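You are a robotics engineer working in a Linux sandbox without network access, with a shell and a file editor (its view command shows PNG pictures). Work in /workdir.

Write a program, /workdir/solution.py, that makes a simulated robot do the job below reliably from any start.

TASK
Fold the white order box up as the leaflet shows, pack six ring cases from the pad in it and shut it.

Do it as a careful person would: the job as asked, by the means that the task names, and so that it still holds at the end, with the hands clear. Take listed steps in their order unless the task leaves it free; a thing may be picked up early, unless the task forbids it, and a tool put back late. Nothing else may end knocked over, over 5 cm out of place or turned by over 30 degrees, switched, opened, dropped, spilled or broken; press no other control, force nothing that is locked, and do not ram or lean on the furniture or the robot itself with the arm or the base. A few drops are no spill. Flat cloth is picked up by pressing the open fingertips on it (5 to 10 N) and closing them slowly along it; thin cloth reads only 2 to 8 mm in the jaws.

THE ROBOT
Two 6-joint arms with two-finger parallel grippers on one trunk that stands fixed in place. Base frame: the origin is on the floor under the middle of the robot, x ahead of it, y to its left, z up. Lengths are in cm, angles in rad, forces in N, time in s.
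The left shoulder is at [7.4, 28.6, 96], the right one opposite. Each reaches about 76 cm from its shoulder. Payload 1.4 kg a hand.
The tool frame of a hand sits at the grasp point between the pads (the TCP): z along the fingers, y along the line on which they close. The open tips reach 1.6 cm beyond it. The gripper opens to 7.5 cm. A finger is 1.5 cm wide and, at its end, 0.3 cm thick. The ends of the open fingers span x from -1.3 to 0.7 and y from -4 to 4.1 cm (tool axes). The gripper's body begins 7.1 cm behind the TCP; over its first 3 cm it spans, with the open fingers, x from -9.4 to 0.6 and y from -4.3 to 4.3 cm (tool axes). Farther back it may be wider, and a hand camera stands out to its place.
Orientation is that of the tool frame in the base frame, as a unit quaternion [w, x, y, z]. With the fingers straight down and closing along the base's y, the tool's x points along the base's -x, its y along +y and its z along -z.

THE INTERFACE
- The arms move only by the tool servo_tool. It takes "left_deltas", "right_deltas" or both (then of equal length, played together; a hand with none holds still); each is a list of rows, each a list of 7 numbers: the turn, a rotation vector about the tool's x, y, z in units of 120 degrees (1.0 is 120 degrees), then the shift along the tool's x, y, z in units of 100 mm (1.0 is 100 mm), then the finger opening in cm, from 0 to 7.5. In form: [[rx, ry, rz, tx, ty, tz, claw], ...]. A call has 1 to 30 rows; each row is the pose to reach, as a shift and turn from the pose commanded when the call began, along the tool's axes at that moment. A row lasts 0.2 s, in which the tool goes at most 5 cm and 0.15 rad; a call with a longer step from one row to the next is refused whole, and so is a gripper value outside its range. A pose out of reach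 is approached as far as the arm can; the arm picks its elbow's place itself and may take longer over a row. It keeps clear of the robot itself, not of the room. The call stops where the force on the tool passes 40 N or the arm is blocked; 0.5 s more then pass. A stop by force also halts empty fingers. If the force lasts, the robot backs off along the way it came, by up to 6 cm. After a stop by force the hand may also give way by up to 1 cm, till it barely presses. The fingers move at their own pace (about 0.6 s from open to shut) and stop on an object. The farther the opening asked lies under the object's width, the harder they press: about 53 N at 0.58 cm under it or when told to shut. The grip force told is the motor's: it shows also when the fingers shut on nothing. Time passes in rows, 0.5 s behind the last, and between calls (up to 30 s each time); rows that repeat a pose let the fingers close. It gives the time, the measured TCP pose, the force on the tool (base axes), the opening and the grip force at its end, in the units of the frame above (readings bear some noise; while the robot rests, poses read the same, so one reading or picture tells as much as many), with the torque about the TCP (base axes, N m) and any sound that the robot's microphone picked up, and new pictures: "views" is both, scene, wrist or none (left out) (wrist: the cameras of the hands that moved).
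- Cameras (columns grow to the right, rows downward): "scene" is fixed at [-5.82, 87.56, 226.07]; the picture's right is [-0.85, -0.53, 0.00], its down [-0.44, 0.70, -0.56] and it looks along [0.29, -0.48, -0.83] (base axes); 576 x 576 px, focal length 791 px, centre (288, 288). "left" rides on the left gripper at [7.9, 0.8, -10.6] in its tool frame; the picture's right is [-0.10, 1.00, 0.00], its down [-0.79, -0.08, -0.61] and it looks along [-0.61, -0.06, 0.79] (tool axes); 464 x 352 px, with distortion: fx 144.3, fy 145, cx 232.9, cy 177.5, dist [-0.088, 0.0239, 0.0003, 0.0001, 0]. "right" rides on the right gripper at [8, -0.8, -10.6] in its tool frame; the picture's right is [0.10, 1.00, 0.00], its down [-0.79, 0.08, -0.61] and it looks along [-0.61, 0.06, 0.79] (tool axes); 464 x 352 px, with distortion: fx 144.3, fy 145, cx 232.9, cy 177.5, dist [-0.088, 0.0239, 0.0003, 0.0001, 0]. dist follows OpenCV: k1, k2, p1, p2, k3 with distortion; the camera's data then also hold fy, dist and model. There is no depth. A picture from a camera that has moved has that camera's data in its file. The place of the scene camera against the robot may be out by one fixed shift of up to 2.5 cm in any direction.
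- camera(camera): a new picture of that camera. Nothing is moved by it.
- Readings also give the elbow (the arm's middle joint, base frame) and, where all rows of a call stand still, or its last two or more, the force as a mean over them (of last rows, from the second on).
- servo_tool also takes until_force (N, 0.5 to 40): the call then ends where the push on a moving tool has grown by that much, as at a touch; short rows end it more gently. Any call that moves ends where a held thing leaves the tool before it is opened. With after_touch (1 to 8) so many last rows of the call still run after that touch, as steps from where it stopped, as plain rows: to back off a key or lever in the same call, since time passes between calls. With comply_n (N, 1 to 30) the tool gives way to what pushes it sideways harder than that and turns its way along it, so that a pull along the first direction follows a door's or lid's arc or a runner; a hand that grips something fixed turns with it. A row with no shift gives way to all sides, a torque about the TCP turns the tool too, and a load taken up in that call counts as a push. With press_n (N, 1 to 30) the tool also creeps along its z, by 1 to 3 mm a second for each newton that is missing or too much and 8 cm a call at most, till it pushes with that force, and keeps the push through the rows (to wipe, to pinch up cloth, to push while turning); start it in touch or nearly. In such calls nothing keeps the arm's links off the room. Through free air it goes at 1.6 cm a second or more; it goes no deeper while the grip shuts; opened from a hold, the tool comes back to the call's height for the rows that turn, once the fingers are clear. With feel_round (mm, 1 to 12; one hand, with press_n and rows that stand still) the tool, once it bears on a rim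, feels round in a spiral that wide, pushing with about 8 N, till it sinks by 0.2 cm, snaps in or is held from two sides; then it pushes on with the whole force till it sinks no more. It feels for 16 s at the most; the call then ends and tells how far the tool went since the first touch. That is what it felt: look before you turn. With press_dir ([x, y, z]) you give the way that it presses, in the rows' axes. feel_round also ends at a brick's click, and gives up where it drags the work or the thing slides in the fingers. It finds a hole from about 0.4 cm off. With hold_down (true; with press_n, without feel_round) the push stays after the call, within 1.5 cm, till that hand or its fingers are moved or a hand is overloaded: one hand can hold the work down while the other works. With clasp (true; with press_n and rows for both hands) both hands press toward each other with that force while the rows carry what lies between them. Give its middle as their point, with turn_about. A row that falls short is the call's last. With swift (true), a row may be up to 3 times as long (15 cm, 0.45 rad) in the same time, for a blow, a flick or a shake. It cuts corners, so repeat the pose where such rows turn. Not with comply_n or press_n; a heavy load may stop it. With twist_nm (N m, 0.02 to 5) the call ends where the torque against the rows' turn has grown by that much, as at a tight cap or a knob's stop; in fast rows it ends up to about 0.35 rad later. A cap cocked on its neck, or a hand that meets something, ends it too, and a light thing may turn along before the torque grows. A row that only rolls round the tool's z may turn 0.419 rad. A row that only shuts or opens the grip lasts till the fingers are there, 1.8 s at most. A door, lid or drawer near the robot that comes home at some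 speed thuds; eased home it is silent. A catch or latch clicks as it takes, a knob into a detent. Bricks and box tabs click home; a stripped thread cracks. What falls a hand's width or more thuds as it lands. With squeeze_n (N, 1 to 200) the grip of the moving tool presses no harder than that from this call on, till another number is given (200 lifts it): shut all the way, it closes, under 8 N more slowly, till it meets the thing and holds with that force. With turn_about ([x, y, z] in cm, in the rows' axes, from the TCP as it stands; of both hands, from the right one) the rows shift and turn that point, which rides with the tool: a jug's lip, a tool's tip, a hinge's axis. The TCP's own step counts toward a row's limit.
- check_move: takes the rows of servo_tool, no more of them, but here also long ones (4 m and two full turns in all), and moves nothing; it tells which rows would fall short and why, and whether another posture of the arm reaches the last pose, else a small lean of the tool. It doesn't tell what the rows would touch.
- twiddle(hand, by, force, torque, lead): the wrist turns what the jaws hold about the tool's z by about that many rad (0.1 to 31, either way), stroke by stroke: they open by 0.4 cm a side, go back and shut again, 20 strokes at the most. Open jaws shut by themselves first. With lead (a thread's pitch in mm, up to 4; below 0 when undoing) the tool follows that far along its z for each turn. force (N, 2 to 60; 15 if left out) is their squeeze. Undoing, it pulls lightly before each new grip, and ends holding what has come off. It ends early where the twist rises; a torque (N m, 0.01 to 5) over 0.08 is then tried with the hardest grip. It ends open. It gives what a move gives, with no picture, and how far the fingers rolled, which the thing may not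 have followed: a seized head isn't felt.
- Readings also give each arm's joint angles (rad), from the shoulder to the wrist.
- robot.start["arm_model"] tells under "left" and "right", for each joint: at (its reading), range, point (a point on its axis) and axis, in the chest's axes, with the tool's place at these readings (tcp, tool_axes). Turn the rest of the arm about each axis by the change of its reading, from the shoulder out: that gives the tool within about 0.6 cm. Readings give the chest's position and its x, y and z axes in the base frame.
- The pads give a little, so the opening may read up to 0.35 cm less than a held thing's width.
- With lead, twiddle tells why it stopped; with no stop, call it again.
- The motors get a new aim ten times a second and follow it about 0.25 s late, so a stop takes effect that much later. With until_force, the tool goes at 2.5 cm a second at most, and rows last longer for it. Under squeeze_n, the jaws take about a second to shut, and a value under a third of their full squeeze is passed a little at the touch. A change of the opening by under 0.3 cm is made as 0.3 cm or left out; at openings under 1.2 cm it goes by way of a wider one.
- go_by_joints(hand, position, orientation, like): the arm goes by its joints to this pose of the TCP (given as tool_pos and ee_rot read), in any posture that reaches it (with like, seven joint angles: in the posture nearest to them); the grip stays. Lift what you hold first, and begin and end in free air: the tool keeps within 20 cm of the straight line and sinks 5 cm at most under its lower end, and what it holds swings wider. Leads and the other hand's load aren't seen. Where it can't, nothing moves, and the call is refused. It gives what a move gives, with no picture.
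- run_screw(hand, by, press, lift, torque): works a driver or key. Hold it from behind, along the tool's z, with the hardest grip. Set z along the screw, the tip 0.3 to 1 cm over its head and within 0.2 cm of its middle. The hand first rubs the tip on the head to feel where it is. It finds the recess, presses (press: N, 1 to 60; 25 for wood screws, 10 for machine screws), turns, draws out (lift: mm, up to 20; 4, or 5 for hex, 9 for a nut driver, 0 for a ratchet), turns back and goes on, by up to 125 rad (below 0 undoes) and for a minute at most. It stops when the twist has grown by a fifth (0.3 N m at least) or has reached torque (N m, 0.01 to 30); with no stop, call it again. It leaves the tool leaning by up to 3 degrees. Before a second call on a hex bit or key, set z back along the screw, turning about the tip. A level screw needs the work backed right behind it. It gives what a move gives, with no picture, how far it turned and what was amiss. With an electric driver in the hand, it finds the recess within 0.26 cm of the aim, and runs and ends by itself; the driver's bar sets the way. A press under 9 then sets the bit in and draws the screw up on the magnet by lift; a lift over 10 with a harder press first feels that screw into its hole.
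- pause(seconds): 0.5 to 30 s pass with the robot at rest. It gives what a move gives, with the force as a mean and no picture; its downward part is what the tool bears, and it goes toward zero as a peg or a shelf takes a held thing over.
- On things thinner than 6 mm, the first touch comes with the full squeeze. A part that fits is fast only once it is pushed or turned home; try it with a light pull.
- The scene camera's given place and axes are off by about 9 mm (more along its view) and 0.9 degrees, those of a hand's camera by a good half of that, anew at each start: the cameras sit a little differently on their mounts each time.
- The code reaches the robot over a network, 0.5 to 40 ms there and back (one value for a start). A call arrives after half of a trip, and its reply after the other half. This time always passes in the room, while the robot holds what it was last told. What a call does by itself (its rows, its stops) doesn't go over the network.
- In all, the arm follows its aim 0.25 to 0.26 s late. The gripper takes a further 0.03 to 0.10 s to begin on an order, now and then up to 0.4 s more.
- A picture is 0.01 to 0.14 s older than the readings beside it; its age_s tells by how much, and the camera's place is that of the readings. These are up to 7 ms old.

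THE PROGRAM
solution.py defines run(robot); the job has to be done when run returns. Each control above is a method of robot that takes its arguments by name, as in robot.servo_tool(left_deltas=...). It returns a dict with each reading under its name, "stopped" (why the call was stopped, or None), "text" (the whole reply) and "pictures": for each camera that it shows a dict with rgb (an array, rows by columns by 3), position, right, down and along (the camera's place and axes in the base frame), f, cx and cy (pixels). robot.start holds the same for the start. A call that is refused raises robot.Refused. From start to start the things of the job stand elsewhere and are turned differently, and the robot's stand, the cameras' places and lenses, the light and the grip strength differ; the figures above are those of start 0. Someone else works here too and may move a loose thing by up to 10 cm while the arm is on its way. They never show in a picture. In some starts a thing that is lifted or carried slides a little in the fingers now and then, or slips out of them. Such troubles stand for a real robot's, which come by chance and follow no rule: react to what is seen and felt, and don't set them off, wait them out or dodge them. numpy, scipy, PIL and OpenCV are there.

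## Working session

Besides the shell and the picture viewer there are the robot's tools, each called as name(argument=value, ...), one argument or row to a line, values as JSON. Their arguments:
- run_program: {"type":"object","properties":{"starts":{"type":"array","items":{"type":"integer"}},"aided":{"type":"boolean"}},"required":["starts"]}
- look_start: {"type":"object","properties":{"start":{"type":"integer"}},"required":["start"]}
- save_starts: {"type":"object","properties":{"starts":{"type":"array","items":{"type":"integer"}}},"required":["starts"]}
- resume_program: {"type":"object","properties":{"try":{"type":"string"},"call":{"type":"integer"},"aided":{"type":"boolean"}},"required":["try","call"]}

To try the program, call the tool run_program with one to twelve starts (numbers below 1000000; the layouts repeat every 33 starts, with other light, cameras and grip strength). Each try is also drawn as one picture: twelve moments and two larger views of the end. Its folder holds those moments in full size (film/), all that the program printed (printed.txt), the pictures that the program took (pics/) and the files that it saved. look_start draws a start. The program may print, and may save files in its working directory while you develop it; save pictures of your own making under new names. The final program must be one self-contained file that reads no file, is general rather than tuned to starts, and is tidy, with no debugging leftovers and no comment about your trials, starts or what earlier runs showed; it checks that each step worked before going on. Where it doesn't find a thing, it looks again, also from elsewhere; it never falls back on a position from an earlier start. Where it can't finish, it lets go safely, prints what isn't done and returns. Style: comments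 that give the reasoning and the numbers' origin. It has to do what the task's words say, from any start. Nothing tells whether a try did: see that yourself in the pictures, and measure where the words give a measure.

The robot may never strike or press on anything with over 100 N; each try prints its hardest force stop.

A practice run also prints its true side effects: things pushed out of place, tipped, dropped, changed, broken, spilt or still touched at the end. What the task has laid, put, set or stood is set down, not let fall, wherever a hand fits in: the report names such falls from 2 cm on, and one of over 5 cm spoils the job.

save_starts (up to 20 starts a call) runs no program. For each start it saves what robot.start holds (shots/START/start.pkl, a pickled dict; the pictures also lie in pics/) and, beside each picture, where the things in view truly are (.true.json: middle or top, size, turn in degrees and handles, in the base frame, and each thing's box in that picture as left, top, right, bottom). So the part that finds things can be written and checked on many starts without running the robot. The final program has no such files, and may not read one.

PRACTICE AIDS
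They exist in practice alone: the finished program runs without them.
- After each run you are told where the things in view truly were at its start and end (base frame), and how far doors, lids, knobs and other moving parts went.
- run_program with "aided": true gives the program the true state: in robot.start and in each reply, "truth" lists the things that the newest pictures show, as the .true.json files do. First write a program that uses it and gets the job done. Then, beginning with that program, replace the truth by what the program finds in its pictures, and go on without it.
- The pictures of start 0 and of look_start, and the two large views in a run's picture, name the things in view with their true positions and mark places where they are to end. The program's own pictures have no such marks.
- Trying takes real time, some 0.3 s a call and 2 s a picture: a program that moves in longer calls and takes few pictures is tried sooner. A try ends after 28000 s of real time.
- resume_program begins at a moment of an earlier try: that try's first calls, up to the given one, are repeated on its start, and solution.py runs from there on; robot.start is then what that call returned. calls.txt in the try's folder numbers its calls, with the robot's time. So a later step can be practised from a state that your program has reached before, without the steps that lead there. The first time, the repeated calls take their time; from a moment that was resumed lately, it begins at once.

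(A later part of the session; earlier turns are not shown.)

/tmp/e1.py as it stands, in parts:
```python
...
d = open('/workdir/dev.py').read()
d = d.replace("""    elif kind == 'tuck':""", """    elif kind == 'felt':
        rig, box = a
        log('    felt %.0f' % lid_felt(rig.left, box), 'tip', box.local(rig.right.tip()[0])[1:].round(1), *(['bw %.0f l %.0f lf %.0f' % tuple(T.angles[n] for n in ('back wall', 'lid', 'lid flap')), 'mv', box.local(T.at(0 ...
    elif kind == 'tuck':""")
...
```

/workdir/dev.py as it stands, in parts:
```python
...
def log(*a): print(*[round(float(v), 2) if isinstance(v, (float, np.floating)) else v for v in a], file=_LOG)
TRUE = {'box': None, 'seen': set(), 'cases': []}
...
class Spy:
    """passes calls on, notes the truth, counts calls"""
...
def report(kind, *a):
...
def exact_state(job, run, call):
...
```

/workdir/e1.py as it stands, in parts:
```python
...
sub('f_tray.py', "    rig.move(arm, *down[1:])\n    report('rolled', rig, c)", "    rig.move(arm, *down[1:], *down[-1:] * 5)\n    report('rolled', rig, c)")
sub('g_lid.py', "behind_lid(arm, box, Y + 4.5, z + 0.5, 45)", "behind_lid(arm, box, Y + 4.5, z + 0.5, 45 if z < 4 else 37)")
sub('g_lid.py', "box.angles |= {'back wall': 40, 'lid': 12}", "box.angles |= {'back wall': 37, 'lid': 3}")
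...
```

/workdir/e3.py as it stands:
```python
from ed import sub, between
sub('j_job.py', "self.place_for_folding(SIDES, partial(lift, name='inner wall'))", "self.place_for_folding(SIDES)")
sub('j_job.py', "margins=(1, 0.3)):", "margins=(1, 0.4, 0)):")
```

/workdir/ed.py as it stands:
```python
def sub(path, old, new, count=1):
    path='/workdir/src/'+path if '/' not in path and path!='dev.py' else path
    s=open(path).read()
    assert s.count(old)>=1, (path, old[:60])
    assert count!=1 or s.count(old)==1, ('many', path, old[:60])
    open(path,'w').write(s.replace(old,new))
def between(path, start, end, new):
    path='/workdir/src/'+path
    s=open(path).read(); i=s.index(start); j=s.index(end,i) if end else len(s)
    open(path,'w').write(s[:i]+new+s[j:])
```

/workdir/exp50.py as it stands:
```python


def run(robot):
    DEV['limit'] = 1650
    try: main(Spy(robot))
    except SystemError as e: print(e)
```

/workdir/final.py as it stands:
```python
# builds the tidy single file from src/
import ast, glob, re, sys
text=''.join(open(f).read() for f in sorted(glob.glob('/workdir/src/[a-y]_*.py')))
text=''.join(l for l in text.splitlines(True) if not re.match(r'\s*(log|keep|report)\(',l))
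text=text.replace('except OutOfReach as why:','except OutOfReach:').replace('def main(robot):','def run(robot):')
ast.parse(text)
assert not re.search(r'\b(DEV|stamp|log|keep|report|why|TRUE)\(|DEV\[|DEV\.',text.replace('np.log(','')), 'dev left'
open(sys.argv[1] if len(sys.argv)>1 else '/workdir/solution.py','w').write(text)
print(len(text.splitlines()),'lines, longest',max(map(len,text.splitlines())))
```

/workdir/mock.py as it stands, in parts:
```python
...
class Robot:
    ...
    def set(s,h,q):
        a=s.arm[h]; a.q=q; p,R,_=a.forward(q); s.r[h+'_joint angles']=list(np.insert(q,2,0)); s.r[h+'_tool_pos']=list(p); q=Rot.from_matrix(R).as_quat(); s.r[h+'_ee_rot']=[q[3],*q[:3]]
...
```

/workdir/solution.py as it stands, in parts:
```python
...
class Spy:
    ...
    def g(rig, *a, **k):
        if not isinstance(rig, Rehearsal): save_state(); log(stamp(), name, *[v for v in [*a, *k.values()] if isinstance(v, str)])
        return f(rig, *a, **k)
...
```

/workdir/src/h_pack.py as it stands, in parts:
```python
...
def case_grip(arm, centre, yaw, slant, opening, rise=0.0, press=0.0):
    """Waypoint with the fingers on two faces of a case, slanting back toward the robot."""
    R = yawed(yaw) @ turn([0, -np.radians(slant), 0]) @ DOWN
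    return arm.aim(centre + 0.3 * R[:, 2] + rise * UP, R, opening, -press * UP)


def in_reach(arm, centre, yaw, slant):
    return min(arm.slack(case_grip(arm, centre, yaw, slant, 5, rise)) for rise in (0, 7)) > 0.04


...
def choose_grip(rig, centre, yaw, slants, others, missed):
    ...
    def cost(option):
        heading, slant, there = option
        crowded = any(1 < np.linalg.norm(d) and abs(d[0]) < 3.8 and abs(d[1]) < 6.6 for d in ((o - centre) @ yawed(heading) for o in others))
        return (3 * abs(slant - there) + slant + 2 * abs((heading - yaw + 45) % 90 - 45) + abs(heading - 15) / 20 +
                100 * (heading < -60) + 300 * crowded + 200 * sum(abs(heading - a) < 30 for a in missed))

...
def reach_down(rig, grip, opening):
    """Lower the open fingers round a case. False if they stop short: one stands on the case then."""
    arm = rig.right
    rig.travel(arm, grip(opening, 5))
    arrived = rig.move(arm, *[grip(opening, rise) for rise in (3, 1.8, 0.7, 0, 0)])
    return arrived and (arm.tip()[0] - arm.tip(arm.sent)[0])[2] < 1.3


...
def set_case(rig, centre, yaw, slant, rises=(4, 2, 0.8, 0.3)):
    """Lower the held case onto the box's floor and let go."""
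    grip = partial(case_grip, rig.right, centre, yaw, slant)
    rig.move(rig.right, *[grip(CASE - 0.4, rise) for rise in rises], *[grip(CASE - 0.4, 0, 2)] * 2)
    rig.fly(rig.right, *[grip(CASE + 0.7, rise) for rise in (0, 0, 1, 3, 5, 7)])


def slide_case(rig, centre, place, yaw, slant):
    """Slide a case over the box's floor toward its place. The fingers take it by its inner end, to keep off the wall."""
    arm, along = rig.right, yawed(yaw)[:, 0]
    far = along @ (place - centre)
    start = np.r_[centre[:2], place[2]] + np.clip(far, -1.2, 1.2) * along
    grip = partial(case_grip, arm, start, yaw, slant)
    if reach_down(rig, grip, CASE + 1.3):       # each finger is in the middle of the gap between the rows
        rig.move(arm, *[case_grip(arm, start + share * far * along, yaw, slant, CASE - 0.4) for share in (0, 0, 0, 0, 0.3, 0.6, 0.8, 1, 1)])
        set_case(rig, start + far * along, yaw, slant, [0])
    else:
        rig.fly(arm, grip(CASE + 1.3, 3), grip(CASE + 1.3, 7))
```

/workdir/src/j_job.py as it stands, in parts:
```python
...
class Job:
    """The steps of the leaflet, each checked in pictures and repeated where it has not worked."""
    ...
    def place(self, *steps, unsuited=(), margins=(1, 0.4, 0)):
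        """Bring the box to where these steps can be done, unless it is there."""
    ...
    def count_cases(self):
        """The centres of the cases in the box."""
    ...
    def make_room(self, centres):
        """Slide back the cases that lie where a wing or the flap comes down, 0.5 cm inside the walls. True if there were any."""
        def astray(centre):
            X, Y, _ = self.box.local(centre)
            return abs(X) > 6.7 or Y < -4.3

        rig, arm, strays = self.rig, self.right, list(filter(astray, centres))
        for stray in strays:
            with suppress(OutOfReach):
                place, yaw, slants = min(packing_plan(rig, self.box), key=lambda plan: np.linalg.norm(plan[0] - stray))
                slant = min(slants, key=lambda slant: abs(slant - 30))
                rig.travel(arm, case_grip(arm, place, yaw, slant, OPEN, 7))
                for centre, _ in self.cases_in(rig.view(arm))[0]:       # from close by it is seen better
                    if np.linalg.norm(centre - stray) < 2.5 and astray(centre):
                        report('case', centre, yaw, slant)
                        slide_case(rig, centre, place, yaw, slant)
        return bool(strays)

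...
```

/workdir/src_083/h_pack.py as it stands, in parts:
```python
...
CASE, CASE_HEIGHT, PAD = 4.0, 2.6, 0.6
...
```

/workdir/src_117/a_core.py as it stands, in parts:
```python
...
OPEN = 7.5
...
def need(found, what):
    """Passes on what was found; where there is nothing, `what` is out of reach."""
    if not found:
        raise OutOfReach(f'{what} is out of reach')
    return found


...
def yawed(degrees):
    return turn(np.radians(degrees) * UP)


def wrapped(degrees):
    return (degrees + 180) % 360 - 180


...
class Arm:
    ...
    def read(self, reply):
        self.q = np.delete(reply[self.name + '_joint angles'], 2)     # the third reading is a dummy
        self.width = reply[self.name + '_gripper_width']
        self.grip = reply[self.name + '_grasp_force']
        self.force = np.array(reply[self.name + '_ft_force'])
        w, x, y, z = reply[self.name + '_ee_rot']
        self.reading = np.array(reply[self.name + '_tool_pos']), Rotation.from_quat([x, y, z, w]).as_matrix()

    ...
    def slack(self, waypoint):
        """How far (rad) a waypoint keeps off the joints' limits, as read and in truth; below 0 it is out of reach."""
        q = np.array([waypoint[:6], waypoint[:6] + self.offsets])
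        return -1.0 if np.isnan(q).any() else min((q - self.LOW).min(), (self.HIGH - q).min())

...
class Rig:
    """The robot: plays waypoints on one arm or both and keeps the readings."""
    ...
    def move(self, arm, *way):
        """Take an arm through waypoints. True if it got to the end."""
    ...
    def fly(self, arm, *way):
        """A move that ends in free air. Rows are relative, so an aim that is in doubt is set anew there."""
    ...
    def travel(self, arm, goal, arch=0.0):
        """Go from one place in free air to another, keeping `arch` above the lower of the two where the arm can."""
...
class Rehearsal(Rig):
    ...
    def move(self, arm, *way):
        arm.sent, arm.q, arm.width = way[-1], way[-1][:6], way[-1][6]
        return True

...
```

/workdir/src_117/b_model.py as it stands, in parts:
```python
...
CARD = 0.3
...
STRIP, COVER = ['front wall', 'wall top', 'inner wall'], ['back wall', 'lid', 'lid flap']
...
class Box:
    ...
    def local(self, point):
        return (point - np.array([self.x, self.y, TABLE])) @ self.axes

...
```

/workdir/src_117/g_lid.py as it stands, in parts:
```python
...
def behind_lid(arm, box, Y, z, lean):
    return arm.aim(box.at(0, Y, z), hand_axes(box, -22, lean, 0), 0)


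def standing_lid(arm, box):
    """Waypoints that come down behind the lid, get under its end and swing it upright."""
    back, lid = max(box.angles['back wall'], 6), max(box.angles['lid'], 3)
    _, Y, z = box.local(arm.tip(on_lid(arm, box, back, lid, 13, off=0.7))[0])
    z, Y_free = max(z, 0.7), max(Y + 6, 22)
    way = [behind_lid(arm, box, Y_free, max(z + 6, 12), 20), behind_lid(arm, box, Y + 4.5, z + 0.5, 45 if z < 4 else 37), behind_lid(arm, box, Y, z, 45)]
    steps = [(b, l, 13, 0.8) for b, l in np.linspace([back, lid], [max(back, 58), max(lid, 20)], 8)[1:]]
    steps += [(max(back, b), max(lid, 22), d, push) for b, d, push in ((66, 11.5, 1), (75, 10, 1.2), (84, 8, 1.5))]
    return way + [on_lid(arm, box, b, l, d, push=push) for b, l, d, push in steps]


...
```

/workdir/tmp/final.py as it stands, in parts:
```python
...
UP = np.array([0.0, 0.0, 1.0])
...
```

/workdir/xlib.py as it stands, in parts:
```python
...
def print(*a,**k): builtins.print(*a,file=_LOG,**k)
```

resume_program(
  try="103_start151",
  call=689,
  aided=true,
)

```text
start 151: the program crashed; ended at 998 s after 4 calls; force stops 0; side effects: ring case is still touched; picture: runs/118_start151/film.png
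truly, at the start (base frame, cm): white order box middle [38.9, 27.6, 75.1], turned -16.0 degrees; ring case middle [42.6, -25.0, 76.9], turned 162.0 degrees; white order box inside top [38.9, 27.7, 75.3], turned -16.0 degrees; ring case middle [39.4, -6.5, 76.9], turned 161.0 degrees; ring case middle [44.9, -16.8, 76.9], turned 170.0 degrees; ring case middle [34.9, -22.9, 76.9], turned 169.0 degrees; ring case middle [37.2, -14.7, 76.9], turned 166.0 degrees; ring case middle [47.1, -8.6, 76.9], turned 168.0 degrees; white order box inner wall middle [34.3, 12.1, 75.1], turned to 0.0 degrees (shut 90.0, open 0.0); white order box wall top middle [35.1, 14.7, 75.1], turned to -0.0 degrees (shut 90.0, open 0.0); white order box front wall middle [35.9, 17.4, 75.1], turned to -0.0 degrees (shut 90.0, open 0.0); white order box left front ear middle [23.8, 20.8, 75.1], turned to -0.0 degrees (shut 90.0, open 0.0); white order box right front ear middle [47.9, 13.7, 75.1], turned to -0.0 degrees (shut 90.0, open 0.0); pad middle [41.0, -15.7, 75.3], turned 165.0 degrees; pink mould half middle [32.5, -40.0, 75.8], turned -84.0 degrees; white order box left side middle [26.8, 31.1, 75.1], turned to 0.0 degrees (shut 90.0, open 0.0)
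truly, at the end (base frame, cm): white order box middle [37.2, 10.3, 75.1], turned -9.0 degrees; ring case middle [45.2, 12.6, 76.6], turned 168.0 degrees; white order box inside top [37.2, 10.5, 75.3], turned -9.0 degrees; ring case middle [37.4, 13.5, 76.6], turned 171.0 degrees; ring case middle [32.2, 14.5, 76.6], turned 170.0 degrees; ring case middle [42.3, 6.6, 76.6], turned 171.0 degrees; ring case middle [36.6, 7.6, 76.6], turned 171.0 degrees; ring case middle [31.0, 8.4, 76.6], turned 171.0 degrees; white order box right back ear middle [45.8, 16.7, 77.7], turned to 94.0 degrees (shut 90.0, open 0.0); white order box right side middle [47.3, 8.7, 77.6], turned to 88.7 degrees (shut 90.0, open 0.0); white order box lid flap middle [40.9, 33.6, 89.4], turned to 70.8 degrees (shut 90.0, open 0.0); white order box back wall middle [38.8, 20.3, 76.6], turned to 37.4 degrees (shut 90.0, open 0.0); white order box inner wall middle [36.0, 2.9, 77.8], turned to 100.4 degrees (shut 90.0, open 0.0); white order box wall top middle [36.0, 2.6, 80.1], turned to 78.6 degrees (shut 90.0, open 0.0); white order box front wall middle [35.9, 2.2, 77.6], turned to 89.5 degrees (shut 90.0, open 0.0); white order box left back ear middle [31.0, 19.0, 77.6], turned to 94.2 degrees (shut 90.0, open 0.0)
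truly, parts that move: white order box inner wall turns from 90 (shut) to 0 (open) degrees: 0 at the start, 0 to 100.4 on the way, 100.4 at the end; white order box wall top turns from 90 (shut) to 0 (open) degrees: -0 at the start, -0 to 78.6 on the way, 78.6 at the end; white order box front wall turns from 90 (shut) to 0 (open) degrees: -0 at the start, -0 to 89.5 on the way, 89.5 at the end; white order box left front ear turns from 90 (shut) to 0 (open) degrees: -0 at the start, -0 to -0 on the way, -0 at the end; white order box right front ear turns from 90 (shut) to 0 (open) degrees: -0 at the start, -0 to -0 on the way, -0 at the end; white order box left side turns from 90 (shut) to 0 (open) degrees: 0 at the start, 0 to 0 on the way, 0 at the end; white order box lid flap turns from 90 (shut) to 0 (open) degrees: 70.8 at the start, 70.8 to 70.8 on the way, 70.8 at the end; white order box lid turns from 90 (shut) to 0 (open) degrees: 0.1 at the start, 0.1 to 0.1 on the way, 0.1 at the end
Traceback (most recent call last):
  File "solution.py", line 2414, in run
    set_case(rig, at(x0 + dX), box.yaw, slant, [0])
    ~~~~~~~~^^^^^^^^^^^^^^^^^^^^^^^^^^^^^^^^^^^^^^^
  File "solution.py", line 2374, in g
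    return f(rig, *a, **k)
  File "solution.py", line 1798, in set_case
    rig.fly(rig.right, *[grip(CASE + 0.7, rise) for rise in (0, 0, 1, 3, 5, 7)])
    ~~~~~~~^^^^^^^^^^^^^^^^^^^^^^^^^^^^^^^^^^^^^^^^^^^^^^^^^^^^^^^^^^^^^^^^^^^^^
  File "solution.py", line 261, in fly
    self.move(arm, *way)
    ~~~~~~~~~^^^^^^^^^^^
  File "solution.py", line 2380, in _traced
    if not n or isinstance(self, Rehearsal): return _move(self, arm, *way)
                                                    ~~~~~^^^^^^^^^^^^^^^^^
  File "solution.py", line 231, in move
    need(min(map(arm.slack, way)) > -0.03, f'a pose of the {arm.name} hand')
    ~~~~^^^^^^^^^^^^^^^^^^^^^^^^^^^^^^^^^^^^^^^^^^^^^^^^^^^^^^^^^^^^^^^^^^^^
  File "solution.py", line 39, in need
    raise OutOfReach(f'{what} is out of reach')
<run_path>.OutOfReach: a pose of the right hand is out of reach
```

```bash
cd /workdir; cat > /tmp/e5.py <<'E'
exec(open('/workdir/ed.py').read())
between('h_pack.py', 'def slide_case', None, '''def slide_case(rig, centre, place, yaw):
    """Slide a case over the box's floor toward its place. The fingers take it by its inner end, to keep off the wall."""
    arm, along = rig.right, yawed(yaw)[:, 0]
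    far = along @ (place - centre)
    start = np.r_[centre[:2], place[2]] + np.clip(far, -1.4, 1.4) * along
    end = start + far * along
    slants = (30, 25, 35, 20, 40, 44) if far < 0 else (20, 25, 30, 35)
    slant = need([s for s in slants if in_reach(arm, start, yaw, s) and in_reach(arm, end, yaw, s)], 'a ring case')[0]
    grip = partial(case_grip, arm, start, yaw, slant)
    if reach_down(rig, grip, CASE + 1.3):       # each finger is in the middle of the gap between the rows
        rig.move(arm, *[case_grip(arm, point, yaw, slant, CASE - 0.4) for point in [start] * 3 + [*np.linspace(start, end, 5), end]])
        set_case(rig, end, yaw, slant, [0])
    else:
        rig.fly(arm, grip(CASE + 1.3, 3), grip(CASE + 1.3, 7))
''')
sub('j_job.py', '''                slant = min(slants, key=lambda slant: abs(slant - 30))
                rig.travel(arm, case_grip(arm, place, yaw, slant, OPEN, 7))
''', '''                rig.travel(arm, case_grip(arm, place, yaw, slants[0], OPEN, 7))
''')
sub('j_job.py', "report('case', centre, yaw, slant)\n                        slide_case(rig, centre, place, yaw, slant)", "report('case', centre, yaw)\n                        slide_case(rig, centre, place, yaw)")
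E
python3 /tmp/e5.py
cat > exp51.py <<'E'


def run(robot):
    job = Job(Rig(Spy(robot))); rig = job.rig; arm = rig.right
    exact_state(job, '103_start151', 689); job.loose = COVER
    def truth(): log('TRUE', [TRUE['box'].local(c[0])[:2].round(1).tolist() for c in TRUE['cases']], TRUE['box'].x, TRUE['box'].y)
    for X, Y, dX in ((5.2, 3.3, 2.3), (-5.7, -2.9, -1.9)):
        box = job.box
        at = lambda x: box.at(x, Y, CARD + CASE_HEIGHT / 2)
        x0 = X - np.sign(dX) * 1.2
        for x in (5.5, 6.3): log(x, [(s, round(min(arm.slack(case_grip(arm, at(np.sign(X) * x), box.yaw, s, 5, r)) for r in (0, 7)), 2)) for s in (15, 20, 25, 30, 35, 40, 44)])
        slant = max((20, 25, 30, 35), key=lambda s: min(arm.slack(case_grip(arm, at(x0 + d), box.yaw, s, 5, r)) for r in (0, 7) for d in (0, dX)))
        log(slant, reach_down(rig, partial(case_grip, arm, at(x0), box.yaw, slant), CASE + 1.3))
        rig.move(arm, *[case_grip(arm, at(x0 + s * dX), box.yaw, slant, CASE - 0.4) for s in (0, 0, 0, 0, .3, .6, 1, 1)])
        rig.fly(arm, *[case_grip(arm, at(x0 + s * dX), box.yaw, slant, CASE + 0.7, r) for s, r in ((1, 0), (1, 0), (1, 1), (.5, 3.5), (0, 5), (0, 7))])
    for _ in range(3):
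        centres = job.count_cases(); truth()
        log('count', [job.box.local(centre)[:2].round(1).tolist() for centre in centres])
        if not job.make_room(centres): break
E
./mk.sh exp51.py
```

```text
(no output)
```

resume_program(
  try="103_start151",
  call=689,
  aided=true,
)

```text
start 151: the program ran to its end; ended at 1065 s after 72 calls; force stops 0; side effects: none; picture: runs/119_start151/film.png
truly, at the start (base frame, cm): white order box middle [38.9, 27.6, 75.1], turned -16.0 degrees; ring case middle [42.6, -25.0, 76.9], turned 162.0 degrees; white order box inside top [38.9, 27.7, 75.3], turned -16.0 degrees; ring case middle [39.4, -6.5, 76.9], turned 161.0 degrees; ring case middle [44.9, -16.8, 76.9], turned 170.0 degrees; ring case middle [34.9, -22.9, 76.9], turned 169.0 degrees; ring case middle [37.2, -14.7, 76.9], turned 166.0 degrees; ring case middle [47.1, -8.6, 76.9], turned 168.0 degrees; white order box inner wall middle [34.3, 12.1, 75.1], turned to 0.0 degrees (shut 90.0, open 0.0); white order box wall top middle [35.1, 14.7, 75.1], turned to -0.0 degrees (shut 90.0, open 0.0); white order box front wall middle [35.9, 17.4, 75.1], turned to -0.0 degrees (shut 90.0, open 0.0); white order box left front ear middle [23.8, 20.8, 75.1], turned to -0.0 degrees (shut 90.0, open 0.0); white order box right front ear middle [47.9, 13.7, 75.1], turned to -0.0 degrees (shut 90.0, open 0.0); pad middle [41.0, -15.7, 75.3], turned 165.0 degrees; pink mould half middle [32.5, -40.0, 75.8], turned -84.0 degrees; white order box left side middle [26.8, 31.1, 75.1], turned to 0.0 degrees (shut 90.0, open 0.0)
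truly, at the end (base frame, cm): white order box middle [37.2, 10.3, 75.1], turned -9.0 degrees; ring case middle [44.2, 12.6, 76.6], turned 170.0 degrees; white order box inside top [37.2, 10.5, 75.3], turned -9.0 degrees; ring case middle [37.4, 13.5, 76.6], turned 171.0 degrees; ring case middle [32.2, 14.5, 76.6], turned 170.0 degrees; ring case middle [42.3, 6.6, 76.6], turned 171.0 degrees; ring case middle [36.6, 7.6, 76.6], turned 171.0 degrees; ring case middle [31.0, 8.4, 76.6], turned 171.0 degrees; white order box lid flap middle [40.9, 33.6, 89.3], turned to 70.8 degrees (shut 90.0, open 0.0); white order box wall top middle [36.0, 2.6, 80.1], turned to 78.6 degrees (shut 90.0, open 0.0); white order box lid middle [40.0, 28.3, 82.8], turned to 0.0 degrees (shut 90.0, open 0.0); white order box inner wall middle [36.0, 2.9, 77.8], turned to 100.4 degrees (shut 90.0, open 0.0); white order box front wall middle [35.9, 2.2, 77.6], turned to 89.5 degrees (shut 90.0, open 0.0); white order box left lid wing middle [30.3, 28.9, 84.4], turned to 88.8 degrees (shut 90.0, open 0.0); white order box right lid wing middle [49.5, 25.9, 84.4], turned to 90.2 degrees (shut 90.0, open 0.0); white order box left front ear middle [28.8, 3.7, 77.7], turned to 89.6 degrees (shut 90.0, open 0.0)
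truly, parts that move: white order box inner wall turns from 90 (shut) to 0 (open) degrees: 0 at the start, 0 to 100.4 on the way, 100.4 at the end; white order box wall top turns from 90 (shut) to 0 (open) degrees: -0 at the start, -0 to 78.6 on the way, 78.6 at the end; white order box front wall turns from 90 (shut) to 0 (open) degrees: -0 at the start, -0 to 89.5 on the way, 89.5 at the end; white order box left front ear turns from 90 (shut) to 0 (open) degrees: -0 at the start, -0 to 89.6 on the way, 89.6 at the end; white order box right front ear turns from 90 (shut) to 0 (open) degrees: -0 at the start, -0 to -0 on the way, -0 at the end; white order box left side turns from 90 (shut) to 0 (open) degrees: 0 at the start, 0 to 88.9 on the way, 88.9 at the end; white order box lid flap turns from 90 (shut) to 0 (open) degrees: 70.8 at the start, 70.8 to 70.8 on the way, 70.8 at the end; white order box lid turns from 90 (shut) to 0 (open) degrees: 0.1 at the start, 0 to 0.1 on the way, 0 at the end
```

```bash
cd /workdir; cat runs/119_start151/log.txt | cut -c1-200
```

```text
5.5 [(15, -1.0), (20, -1.0), (25, -1.0), (30, np.float64(0.06)), (35, np.float64(0.28)), (40, np.float64(0.42)), (44, np.float64(0.51))]
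6.3 [(15, -1.0), (20, -1.0), (25, -1.0), (30, np.float64(-0.06)), (35, np.float64(0.23)), (40, np.float64(0.39)), (44, np.float64(0.49))]
35 True
5.5 [(15, np.float64(0.56)), (20, np.float64(0.62)), (25, np.float64(0.67)), (30, np.float64(0.72)), (35, np.float64(0.75)), (40, np.float64(0.73)), (44, np.float64(0.72))]
6.3 [(15, np.float64(0.56)), (20, np.float64(0.62)), (25, np.float64(0.67)), (30, np.float64(0.71)), (35, np.float64(0.73)), (40, np.float64(0.71)), (44, np.float64(0.7))]
35 False
   STOP right hand out of reach, approached as far as the arm can: row 5 (row 5: the arm would meet the robot's body; short by 0.3 cm and 0.0 rad)
   resync right [-0.    0.01  0.   -0.   -0.01 -0.  ] 1004.8
  #706/1010s see 0.53/569 at 37.6 10.4 -9 err 0.4 0.1 -0.4 bw=37? l=0 lf=65(71)
TRUE [[7.6, 3.3], [-0.3, 3.2], [-5.6, 3.4], [5.6, -2.9], [-0.2, -2.8], [-5.8, -2.8]] 37.2 10.3
count [[-5.7, 3.6], [5.7, -2.6], [7.5, 3.7], [-0.4, 3.4], [-0.2, -2.4], [-5.7, -2.8]]
  #718/1023s case [45.5 12.8] [-9] err [0.3 0.4] -1
#721/1028s set_case
  #731/1037s see 0.56/585 at 37.6 10.5 -9 err 0.4 0.2 -0.3 bw=36? l=1 lf=65(71)
TRUE [[6.6, 3.4], [-0.3, 3.2], [-5.6, 3.4], [5.6, -2.9], [-0.2, -2.8], [-5.8, -2.8]] 37.2 10.3
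count [[6.8, 3.9], [-5.6, 3.7], [-0.3, 3.5], [5.8, -2.5], [-0.1, -2.4], [-5.8, -2.6]]
  #751/1055s see 0.52/585 at 37.6 10.5 -9 err 0.4 0.2 -0.2 bw=37? l=0 lf=65(71)
TRUE [[6.6, 3.4], [-0.3, 3.2], [-5.6, 3.4], [5.6, -2.9], [-0.2, -2.8], [-5.8, -2.8]] 37.2 10.3
count [[6.6, 3.7], [-5.7, 3.5], [5.7, -2.7], [-0.4, 3.4], [-0.2, -2.5], [-5.7, -2.8]]
```

```bash
cd /workdir; cat > /tmp/e6.py <<'E'
exec(open('/workdir/ed.py').read())
sub('h_pack.py', "    end = start + far * along\n", "    end = start + 1.3 * far * along             # the soft arm stops short by about a quarter\n")
sub('h_pack.py', "CASE - 0.4) for point in [start] * 3 + [*np.linspace(start, end, 5), end]])", "CASE - 0.4) for point in [start] * 4 + [*np.linspace(start, end, 5) + 0.4 * UP]])")
sub('h_pack.py', "set_case(rig, end, yaw, slant, [0])", "set_case(rig, end, yaw, slant, [0.4, 0.4, 0.2])")
E
python3 /tmp/e6.py; export OMP_NUM_THREADS=1 OPENBLAS_NUM_THREADS=1; ./mk.sh exp50.py; (python3 mock2.py 17 2>&1 | tail -3 | cut -c1-200) & 
python3 final.py /tmp/final.py; python3 - <<'E'
import ast, builtins, symtable, re, tokenize, io
src=open('/tmp/final.py').read()
top=symtable.symtable(src,'f','exec'); defined={s.get_name() for s in top.get_symbols() if s.is_assigned() or s.is_imported() or s.is_namespace()}|set(dir(builtins))
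used=set()
def walk(t):
    for s in t.get_symbols():
        if s.is_global() and s.is_referenced():
            used.add(s.get_name())
            if s.get_name() not in defined: print('UNDEFINED',s.get_name(),t.get_name())
    for c in t.get_children(): walk(c)
walk(top)
used|={s.get_name() for s in top.get_symbols() if s.is_referenced()}
print('unused', sorted(n for n in defined-set(dir(builtins))-used))
tree=ast.parse(src); attrs={n.attr for n in ast.walk(tree) if isinstance(n,ast.Attribute)}
print('unused methods',[f.name for c in tree.body if isinstance(c,ast.ClassDef) for f in c.body if isinstance(f,ast.FunctionDef) and f.name not in attrs and not f.name.startswith('__')])
for i,l in enumerate(src.splitlines(),1):
    if re.search(r'#.*\b(trial|starts|earlier run|runs|tuned|debug|showed)\b',l) or len(l)>140: print(i,len(l),l.strip()[:110])
E
wait
```

```text
2257 lines, longest 153
unused ['_', 'run', 'wrapped']
unused methods []
1588 153 way = [behind_lid(arm, box, Y_free, max(z + 6, 12), 20), behind_lid(arm, box, Y + 4.5, z + 0.5, 45 if z < 4 el
1745 141 crowded = any(1 < np.linalg.norm(d) and abs(d[0]) < 3.8 and abs(d[1]) < 6.6 for d in ((o - centre) @ yawed(hea
    if not isinstance(rig,S.Rehearsal): f(rig,*a,**k)
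                                        ~^^^^^^^^^^^^
TypeError: patch.<locals>.lock() got an unexpected keyword argument 'lower'
```

```bash
cd /workdir; grep -n "wrapped" -B1 -A3 src/*.py | head; grep -n "def lock" -A3 mock2.py; cat > /tmp/e7.py <<'E'
exec(open('/workdir/ed.py').read())
sub('g_lid.py', "    way = [behind_lid(arm, box, Y_free, max(z + 6, 12), 20), behind_lid(arm, box, Y + 4.5, z + 0.5, 45 if z < 4 else 37), behind_lid(arm, box, Y, z, 45)]",
 "    places = (Y_free, max(z + 6, 12), 20), (Y + 4.5, z + 0.5, 45 if z < 4 else 37), (Y, z, 45)\n    way = [behind_lid(arm, box, *place) for place in places]")
sub('h_pack.py', "        crowded = any(1 < np.linalg.norm(d) and abs(d[0]) < 3.8 and abs(d[1]) < 6.6 for d in ((o - centre) @ yawed(heading) for o in others))",
 "        offsets = [(other - centre) @ yawed(heading) for other in others]\n        crowded = any(np.hypot(x, y) > 1 and abs(x) < 3.8 and abs(y) < 6.6 for x, y, _ in offsets)")
E
python3 /tmp/e7.py; sed -i -E 's/def lock\(rig, ?box\)/def lock(rig,box,lower=0)/' mock2.py; export OMP_NUM_THREADS=1 OPENBLAS_NUM_THREADS=1; ./mk.sh exp50.py; python3 mock2.py 17 2>&1 | tail -3 | cut -c1-200
```

```text
src/a_core.py-66-
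src/a_core.py:67:def wrapped(degrees):
src/a_core.py-68-    return (degrees + 180) % 360 - 180
src/a_core.py-69-
src/a_core.py-70-
26:    def lock(rig,box): box.angles.update(S.LOCKED)
27-    after('lock_front',lock)
28-    after('pick_case',lambda rig,c,*a: cases.remove(next(k for k in cases if k[0] is c)) if False else cases.pop([k[0] is c for k in cases].index(True)))
29-    after('set_case',lambda rig,c,*a: inside.append((c,0)))
17 e 30 cpu 18 t 773 checks 167 cannot 1 41 14 8|41 14 8|41 14 0|41 14 0|40 11 -8|41 4 0
```

```bash
cd /workdir; python3 - <<'E'
exec(open('/workdir/ed.py').read())
sub('a_core.py', "def wrapped(degrees):\n    return (degrees + 180) % 360 - 180\n\n\n", "")
E
grep -c "wrapped" src/*.py | grep -v ":0"; python3 final.py; python3 -c "
import runpy; g=runpy.run_path('solution.py'); print(g['run'])"; rm -rf src_120; cp -r src src_120; cp solution.py final_120.py
```

```text
2255 lines, longest 139
<function run at 0x7fd81d2ad620>
```

run_program(
  starts=[264,266,269,272,275,278,281,284,287,291,293,296],
)

```text
start 264: the program ran to its end; ended at 1512 s after 1060 calls; force stops 3, the hardest at 40 N; side effects: none; picture: runs/120_start264/film.png
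truly, at the start (base frame, cm): white order box middle [51.7, 14.9, 75.1], turned 22.0 degrees; ring case middle [52.5, -34.9, 76.9], turned 126.0 degrees; white order box inside top [51.6, 15.0, 75.3], turned 22.0 degrees; ring case middle [59.0, -29.5, 76.9], turned 134.0 degrees; ring case middle [65.6, -24.1, 76.9], turned 132.0 degrees; ring case middle [60.5, -17.9, 76.9], turned 125.0 degrees; ring case middle [47.4, -28.7, 76.9], turned 133.0 degrees; ring case middle [54.0, -23.3, 76.9], turned 130.0 degrees; white order box left side middle [40.0, 10.2, 75.1], turned to 0.0 degrees (shut 90.0, open 0.0); white order box left back ear middle [36.0, 20.0, 75.1], turned to 0.0 degrees (shut 90.0, open 0.0); white order box left front ear middle [44.0, 0.2, 75.1], turned to -0.0 degrees (shut 90.0, open 0.0); pink mould half middle [47.5, -45.0, 75.8], turned -84.0 degrees; white order box left lid wing middle [33.1, 30.1, 75.1], turned to 0.0 degrees (shut 90.0, open 0.0); spacer middle [47.2, -74.5, 76.7], turned -90.0 degrees; brass core middle [43.3, -81.5, 77.2], turned -90.0 degrees; white order box back wall middle [47.7, 24.7, 75.1], turned to -0.0 degrees (shut 90.0, open 0.0)
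truly, at the end (base frame, cm): white order box middle [40.6, 5.9, 75.1], turned -14.0 degrees; ring case middle [46.8, 7.2, 76.6], turned 166.0 degrees; white order box inside top [40.6, 6.1, 75.3], turned -14.0 degrees; ring case middle [41.6, 8.4, 76.6], turned 77.0 degrees; ring case middle [36.3, 9.8, 76.6], turned 77.0 degrees; ring case middle [45.2, 1.5, 76.6], turned 77.0 degrees; ring case middle [39.9, 2.8, 76.6], turned 76.0 degrees; ring case middle [34.4, 4.1, 76.6], turned 77.0 degrees; pink mould half middle [47.5, -45.0, 75.8], turned -84.0 degrees; white order box left back ear middle [35.4, 15.4, 77.6], turned to 89.6 degrees (shut 90.0, open 0.0); white order box back wall middle [42.7, 13.9, 77.6], turned to 87.6 degrees (shut 90.0, open 0.0); white order box left lid wing middle [31.3, 8.8, 77.8], turned to 87.9 degrees (shut 90.0, open 0.0); white order box left side middle [30.8, 8.5, 77.6], turned to 89.8 degrees (shut 90.0, open 0.0); pad middle [56.5, -26.4, 75.3], turned 129.0 degrees; white order box lid middle [40.8, 6.6, 79.7], turned to 94.7 degrees (shut 90.0, open 0.0); yellow mould half middle [60.5, -45.0, 75.8], turned -95.0 degrees
truly, parts that move: white order box left side turns from 90 (shut) to 0 (open) degrees: 0 at the start, 0 to 150.7 on the way, 89.8 at the end; white order box left back ear turns from 90 (shut) to 0 (open) degrees: 0 at the start, -44 to 172 on the way, 89.6 at the end; white order box left front ear turns from 90 (shut) to 0 (open) degrees: -0 at the start, -44 to 151.9 on the way, 89.6 at the end; white order box left lid wing turns from 90 (shut) to 0 (open) degrees: 0 at the start, 0 to 149 on the way, 87.9 at the end; white order box back wall turns from 90 (shut) to 0 (open) degrees: -0 at the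 start, -1.6 to 90.9 on the way, 87.6 at the end; white order box lid flap turns from 90 (shut) to 0 (open) degrees: 0 at the start, 0 to 128.7 on the way, 85 at the end; white order box lid turns from 90 (shut) to 0 (open) degrees: -0 at the start, -0.5 to 94.7 on the way, 94.7 at the end; white order box right lid wing turns from 90 (shut) to 0 (open) degrees: 0 at the start, 0 to 143.8 on the way, 87.9 at the end

start 266: the program ran to its end; ended at 1232 s after 865 calls; force stops 3, the hardest at 40 N; side effects: none; picture: runs/120_start266/film.png
truly, at the start (base frame, cm): white order box middle [48.9, 20.7, 75.1], turned 40.0 degrees; ring case middle [42.4, -15.3, 76.9], turned 155.0 degrees; white order box inside top [48.8, 20.8, 75.3], turned 40.0 degrees; ring case middle [49.6, -18.9, 76.9], turned 159.0 degrees; ring case middle [53.3, -11.2, 76.9], turned 157.0 degrees; ring case middle [45.8, -26.5, 76.9], turned 151.0 degrees; ring case middle [46.1, -7.7, 76.9], turned 150.0 degrees; ring case middle [38.6, -23.0, 76.9], turned 158.0 degrees; pad middle [46.0, -17.1, 75.3], turned 154.0 degrees; white order box left side middle [39.2, 12.6, 75.1], turned to 0.0 degrees (shut 90.0, open 0.0); white order box left back ear middle [32.4, 20.7, 75.1], turned to 0.0 degrees (shut 90.0, open 0.0); white order box left front ear middle [46.1, 4.4, 75.1], turned to -0.0 degrees (shut 90.0, open 0.0); white order box left lid wing middle [26.5, 29.4, 75.1], turned to 0.0 degrees (shut 90.0, open 0.0); pink mould half middle [42.5, -45.0, 75.8], turned -84.0 degrees; white order box back wall middle [42.0, 28.8, 75.1], turned to -0.0 degrees (shut 90.0, open 0.0); white order box front wall middle [55.7, 12.6, 75.1], turned to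 -0.0 degrees (shut 90.0, open 0.0)
truly, at the end (base frame, cm): white order box middle [38.3, 9.2, 75.1], turned -15.0 degrees; ring case middle [44.5, 10.6, 76.6], turned 167.0 degrees; white order box inside top [38.4, 9.3, 75.3], turned -15.0 degrees; ring case middle [38.9, 11.8, 76.6], turned 165.0 degrees; ring case middle [33.8, 13.3, 76.6], turned 165.0 degrees; ring case middle [42.9, 4.8, 76.6], turned 75.0 degrees; ring case middle [37.5, 6.2, 76.6], turned 166.0 degrees; ring case middle [31.8, 7.8, 76.6], turned 166.0 degrees; pink mould half middle [42.5, -45.0, 75.8], turned -84.0 degrees; white order box left back ear middle [33.2, 18.6, 77.6], turned to 90.5 degrees (shut 90.0, open 0.0); white order box back wall middle [40.5, 17.1, 77.6], turned to 88.2 degrees (shut 90.0, open 0.0); white order box left lid wing middle [29.0, 12.1, 77.8], turned to 88.4 degrees (shut 90.0, open 0.0); yellow mould half middle [55.5, -45.0, 75.8], turned -95.0 degrees; white order box left side middle [28.5, 11.8, 77.6], turned to 89.6 degrees (shut 90.0, open 0.0); pad middle [46.0, -17.1, 75.3], turned 154.0 degrees; white order box lid middle [38.5, 9.8, 79.7], turned to 94.2 degrees (shut 90.0, open 0.0)
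truly, parts that move: white order box left side turns from 90 (shut) to 0 (open) degrees: 0 at the start, 0 to 145.8 on the way, 89.6 at the end; white order box left back ear turns from 90 (shut) to 0 (open) degrees: 0 at the start, -22 to 172 on the way, 90.5 at the end; white order box left front ear turns from 90 (shut) to 0 (open) degrees: -0 at the start, -21.7 to 163.4 on the way, 89.6 at the end; white order box left lid wing turns from 90 (shut) to 0 (open) degrees: 0 at the start, 0 to 146.4 on the way, 88.4 at the end; white order box back wall turns from 90 (shut) to 0 (open) degrees: -0 at the start, -0.6 to 90.7 on the way, 88.2 at the end; white order box front wall turns from 90 (shut) to 0 (open) degrees: -0 at the start, -0.9 to 90.6 on the way, 89.4 at the end; white order box lid flap turns from 90 (shut) to 0 (open) degrees: 0 at the start, 0 to 128.4 on the way, 85.6 at the end; white order box lid turns from 90 (shut) to 0 (open) degrees: -0 at the start, -0.8 to 94.2 on the way, 94.2 at the end

start 269: the program ran to its end; ended at 1123 s after 794 calls; force stops 0; side effects: none; picture: runs/120_start269/film.png
truly, at the start (base frame, cm): white order box middle [42.0, 21.0, 75.1], turned 7.0 degrees; ring case middle [41.9, -10.9, 76.9], turned 43.0 degrees; white order box inside top [42.0, 21.2, 75.3], turned 7.0 degrees; ring case middle [47.9, -16.9, 76.9], turned 51.0 degrees; ring case middle [53.5, -11.2, 76.9], turned 47.0 degrees; ring case middle [54.0, -22.8, 76.9], turned 49.0 degrees; ring case middle [59.6, -17.1, 76.9], turned 42.0 degrees; ring case middle [47.4, -5.2, 76.9], turned 50.0 degrees; white order box left front ear middle [30.8, 8.8, 75.1], turned to -0.0 degrees (shut 90.0, open 0.0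); white order box left side middle [29.5, 19.5, 75.1], turned to 0.0 degrees (shut 90.0, open 0.0); pad middle [50.7, -14.0, 75.3], turned 46.0 degrees; pink mould half middle [37.5, -40.0, 75.8], turned -84.0 degrees; white order box front wall middle [43.3, 10.5, 75.1], turned to -0.0 degrees (shut 90.0, open 0.0); white order box wall top middle [43.7, 7.7, 75.1], turned to 0.0 degrees (shut 90.0, open 0.0); white order box inner wall middle [44.0, 5.0, 75.1], turned to 0.0 degrees (shut 90.0, open 0.0); white order box left back ear middle [28.2, 30.0, 75.1], turned to 0.0 degrees (shut 90.0, open 0.0)
truly, at the end (base frame, cm): white order box middle [40.8, 9.6, 75.1], turned 1.0 degrees; ring case middle [46.3, 11.3, 76.6], turned 91.0 degrees; white order box inside top [40.8, 9.7, 75.3], turned 1.0 degrees; ring case middle [40.7, 11.7, 76.6], turned 91.0 degrees; ring case middle [35.1, 11.7, 76.6], turned 90.0 degrees; ring case middle [46.4, 6.5, 76.6], turned 90.0 degrees; ring case middle [40.5, 6.5, 76.6], turned 90.0 degrees; ring case middle [35.2, 6.0, 76.6], turned 89.0 degrees; pink mould half middle [37.5, -40.0, 75.8], turned -84.0 degrees; white order box left back ear middle [33.3, 17.3, 77.6], turned to 89.4 degrees (shut 90.0, open 0.0); yellow mould half middle [50.5, -40.0, 75.8], turned -95.0 degrees; mould clamp middle [45.5, -55.0, 78.8], turned -90.0 degrees; white order box back wall middle [40.7, 17.8, 77.6], turned to 87.6 degrees (shut 90.0, open 0.0); white order box right back ear middle [48.1, 17.5, 77.6], turned to 89.7 degrees (shut 90.0, open 0.0); white order box left lid wing middle [31.1, 9.9, 77.8], turned to 89.8 degrees (shut 90.0, open 0.0); white order box lid middle [40.8, 10.3, 79.7], turned to 94.9 degrees (shut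 90.0, open 0.0)
truly, parts that move: white order box left front ear turns from 90 (shut) to 0 (open) degrees: -0 at the start, -15.3 to 167.1 on the way, 89.6 at the end; white order box left side turns from 90 (shut) to 0 (open) degrees: 0 at the start, 0 to 143.5 on the way, 89.7 at the end; white order box front wall turns from 90 (shut) to 0 (open) degrees: -0 at the start, -1.2 to 90.6 on the way, 89.5 at the end; white order box wall top turns from 90 (shut) to 0 (open) degrees: 0 at the start, -0.4 to 80.4 on the way, 78.4 at the end; white order box inner wall turns from 90 (shut) to 0 (open) degrees: 0 at the start, 0 to 127.3 on the way, 100.6 at the end; white order box left back ear turns from 90 (shut) to 0 (open) degrees: 0 at the start, -15.6 to 172 on the way, 89.4 at the end; white order box left lid wing turns from 90 (shut) to 0 (open) degrees: 0 at the start, 0 to 157.5 on the way, 89.8 at the end; white order box lid turns from 90 (shut) to 0 (open) degrees: -0 at the start, -0.7 to 94.9 on the way, 94.9 at the end

start 272: the program ran to its end; ended at 1381 s after 924 calls; force stops 3, the hardest at 40 N; side effects: none; picture: runs/120_start272/film.png
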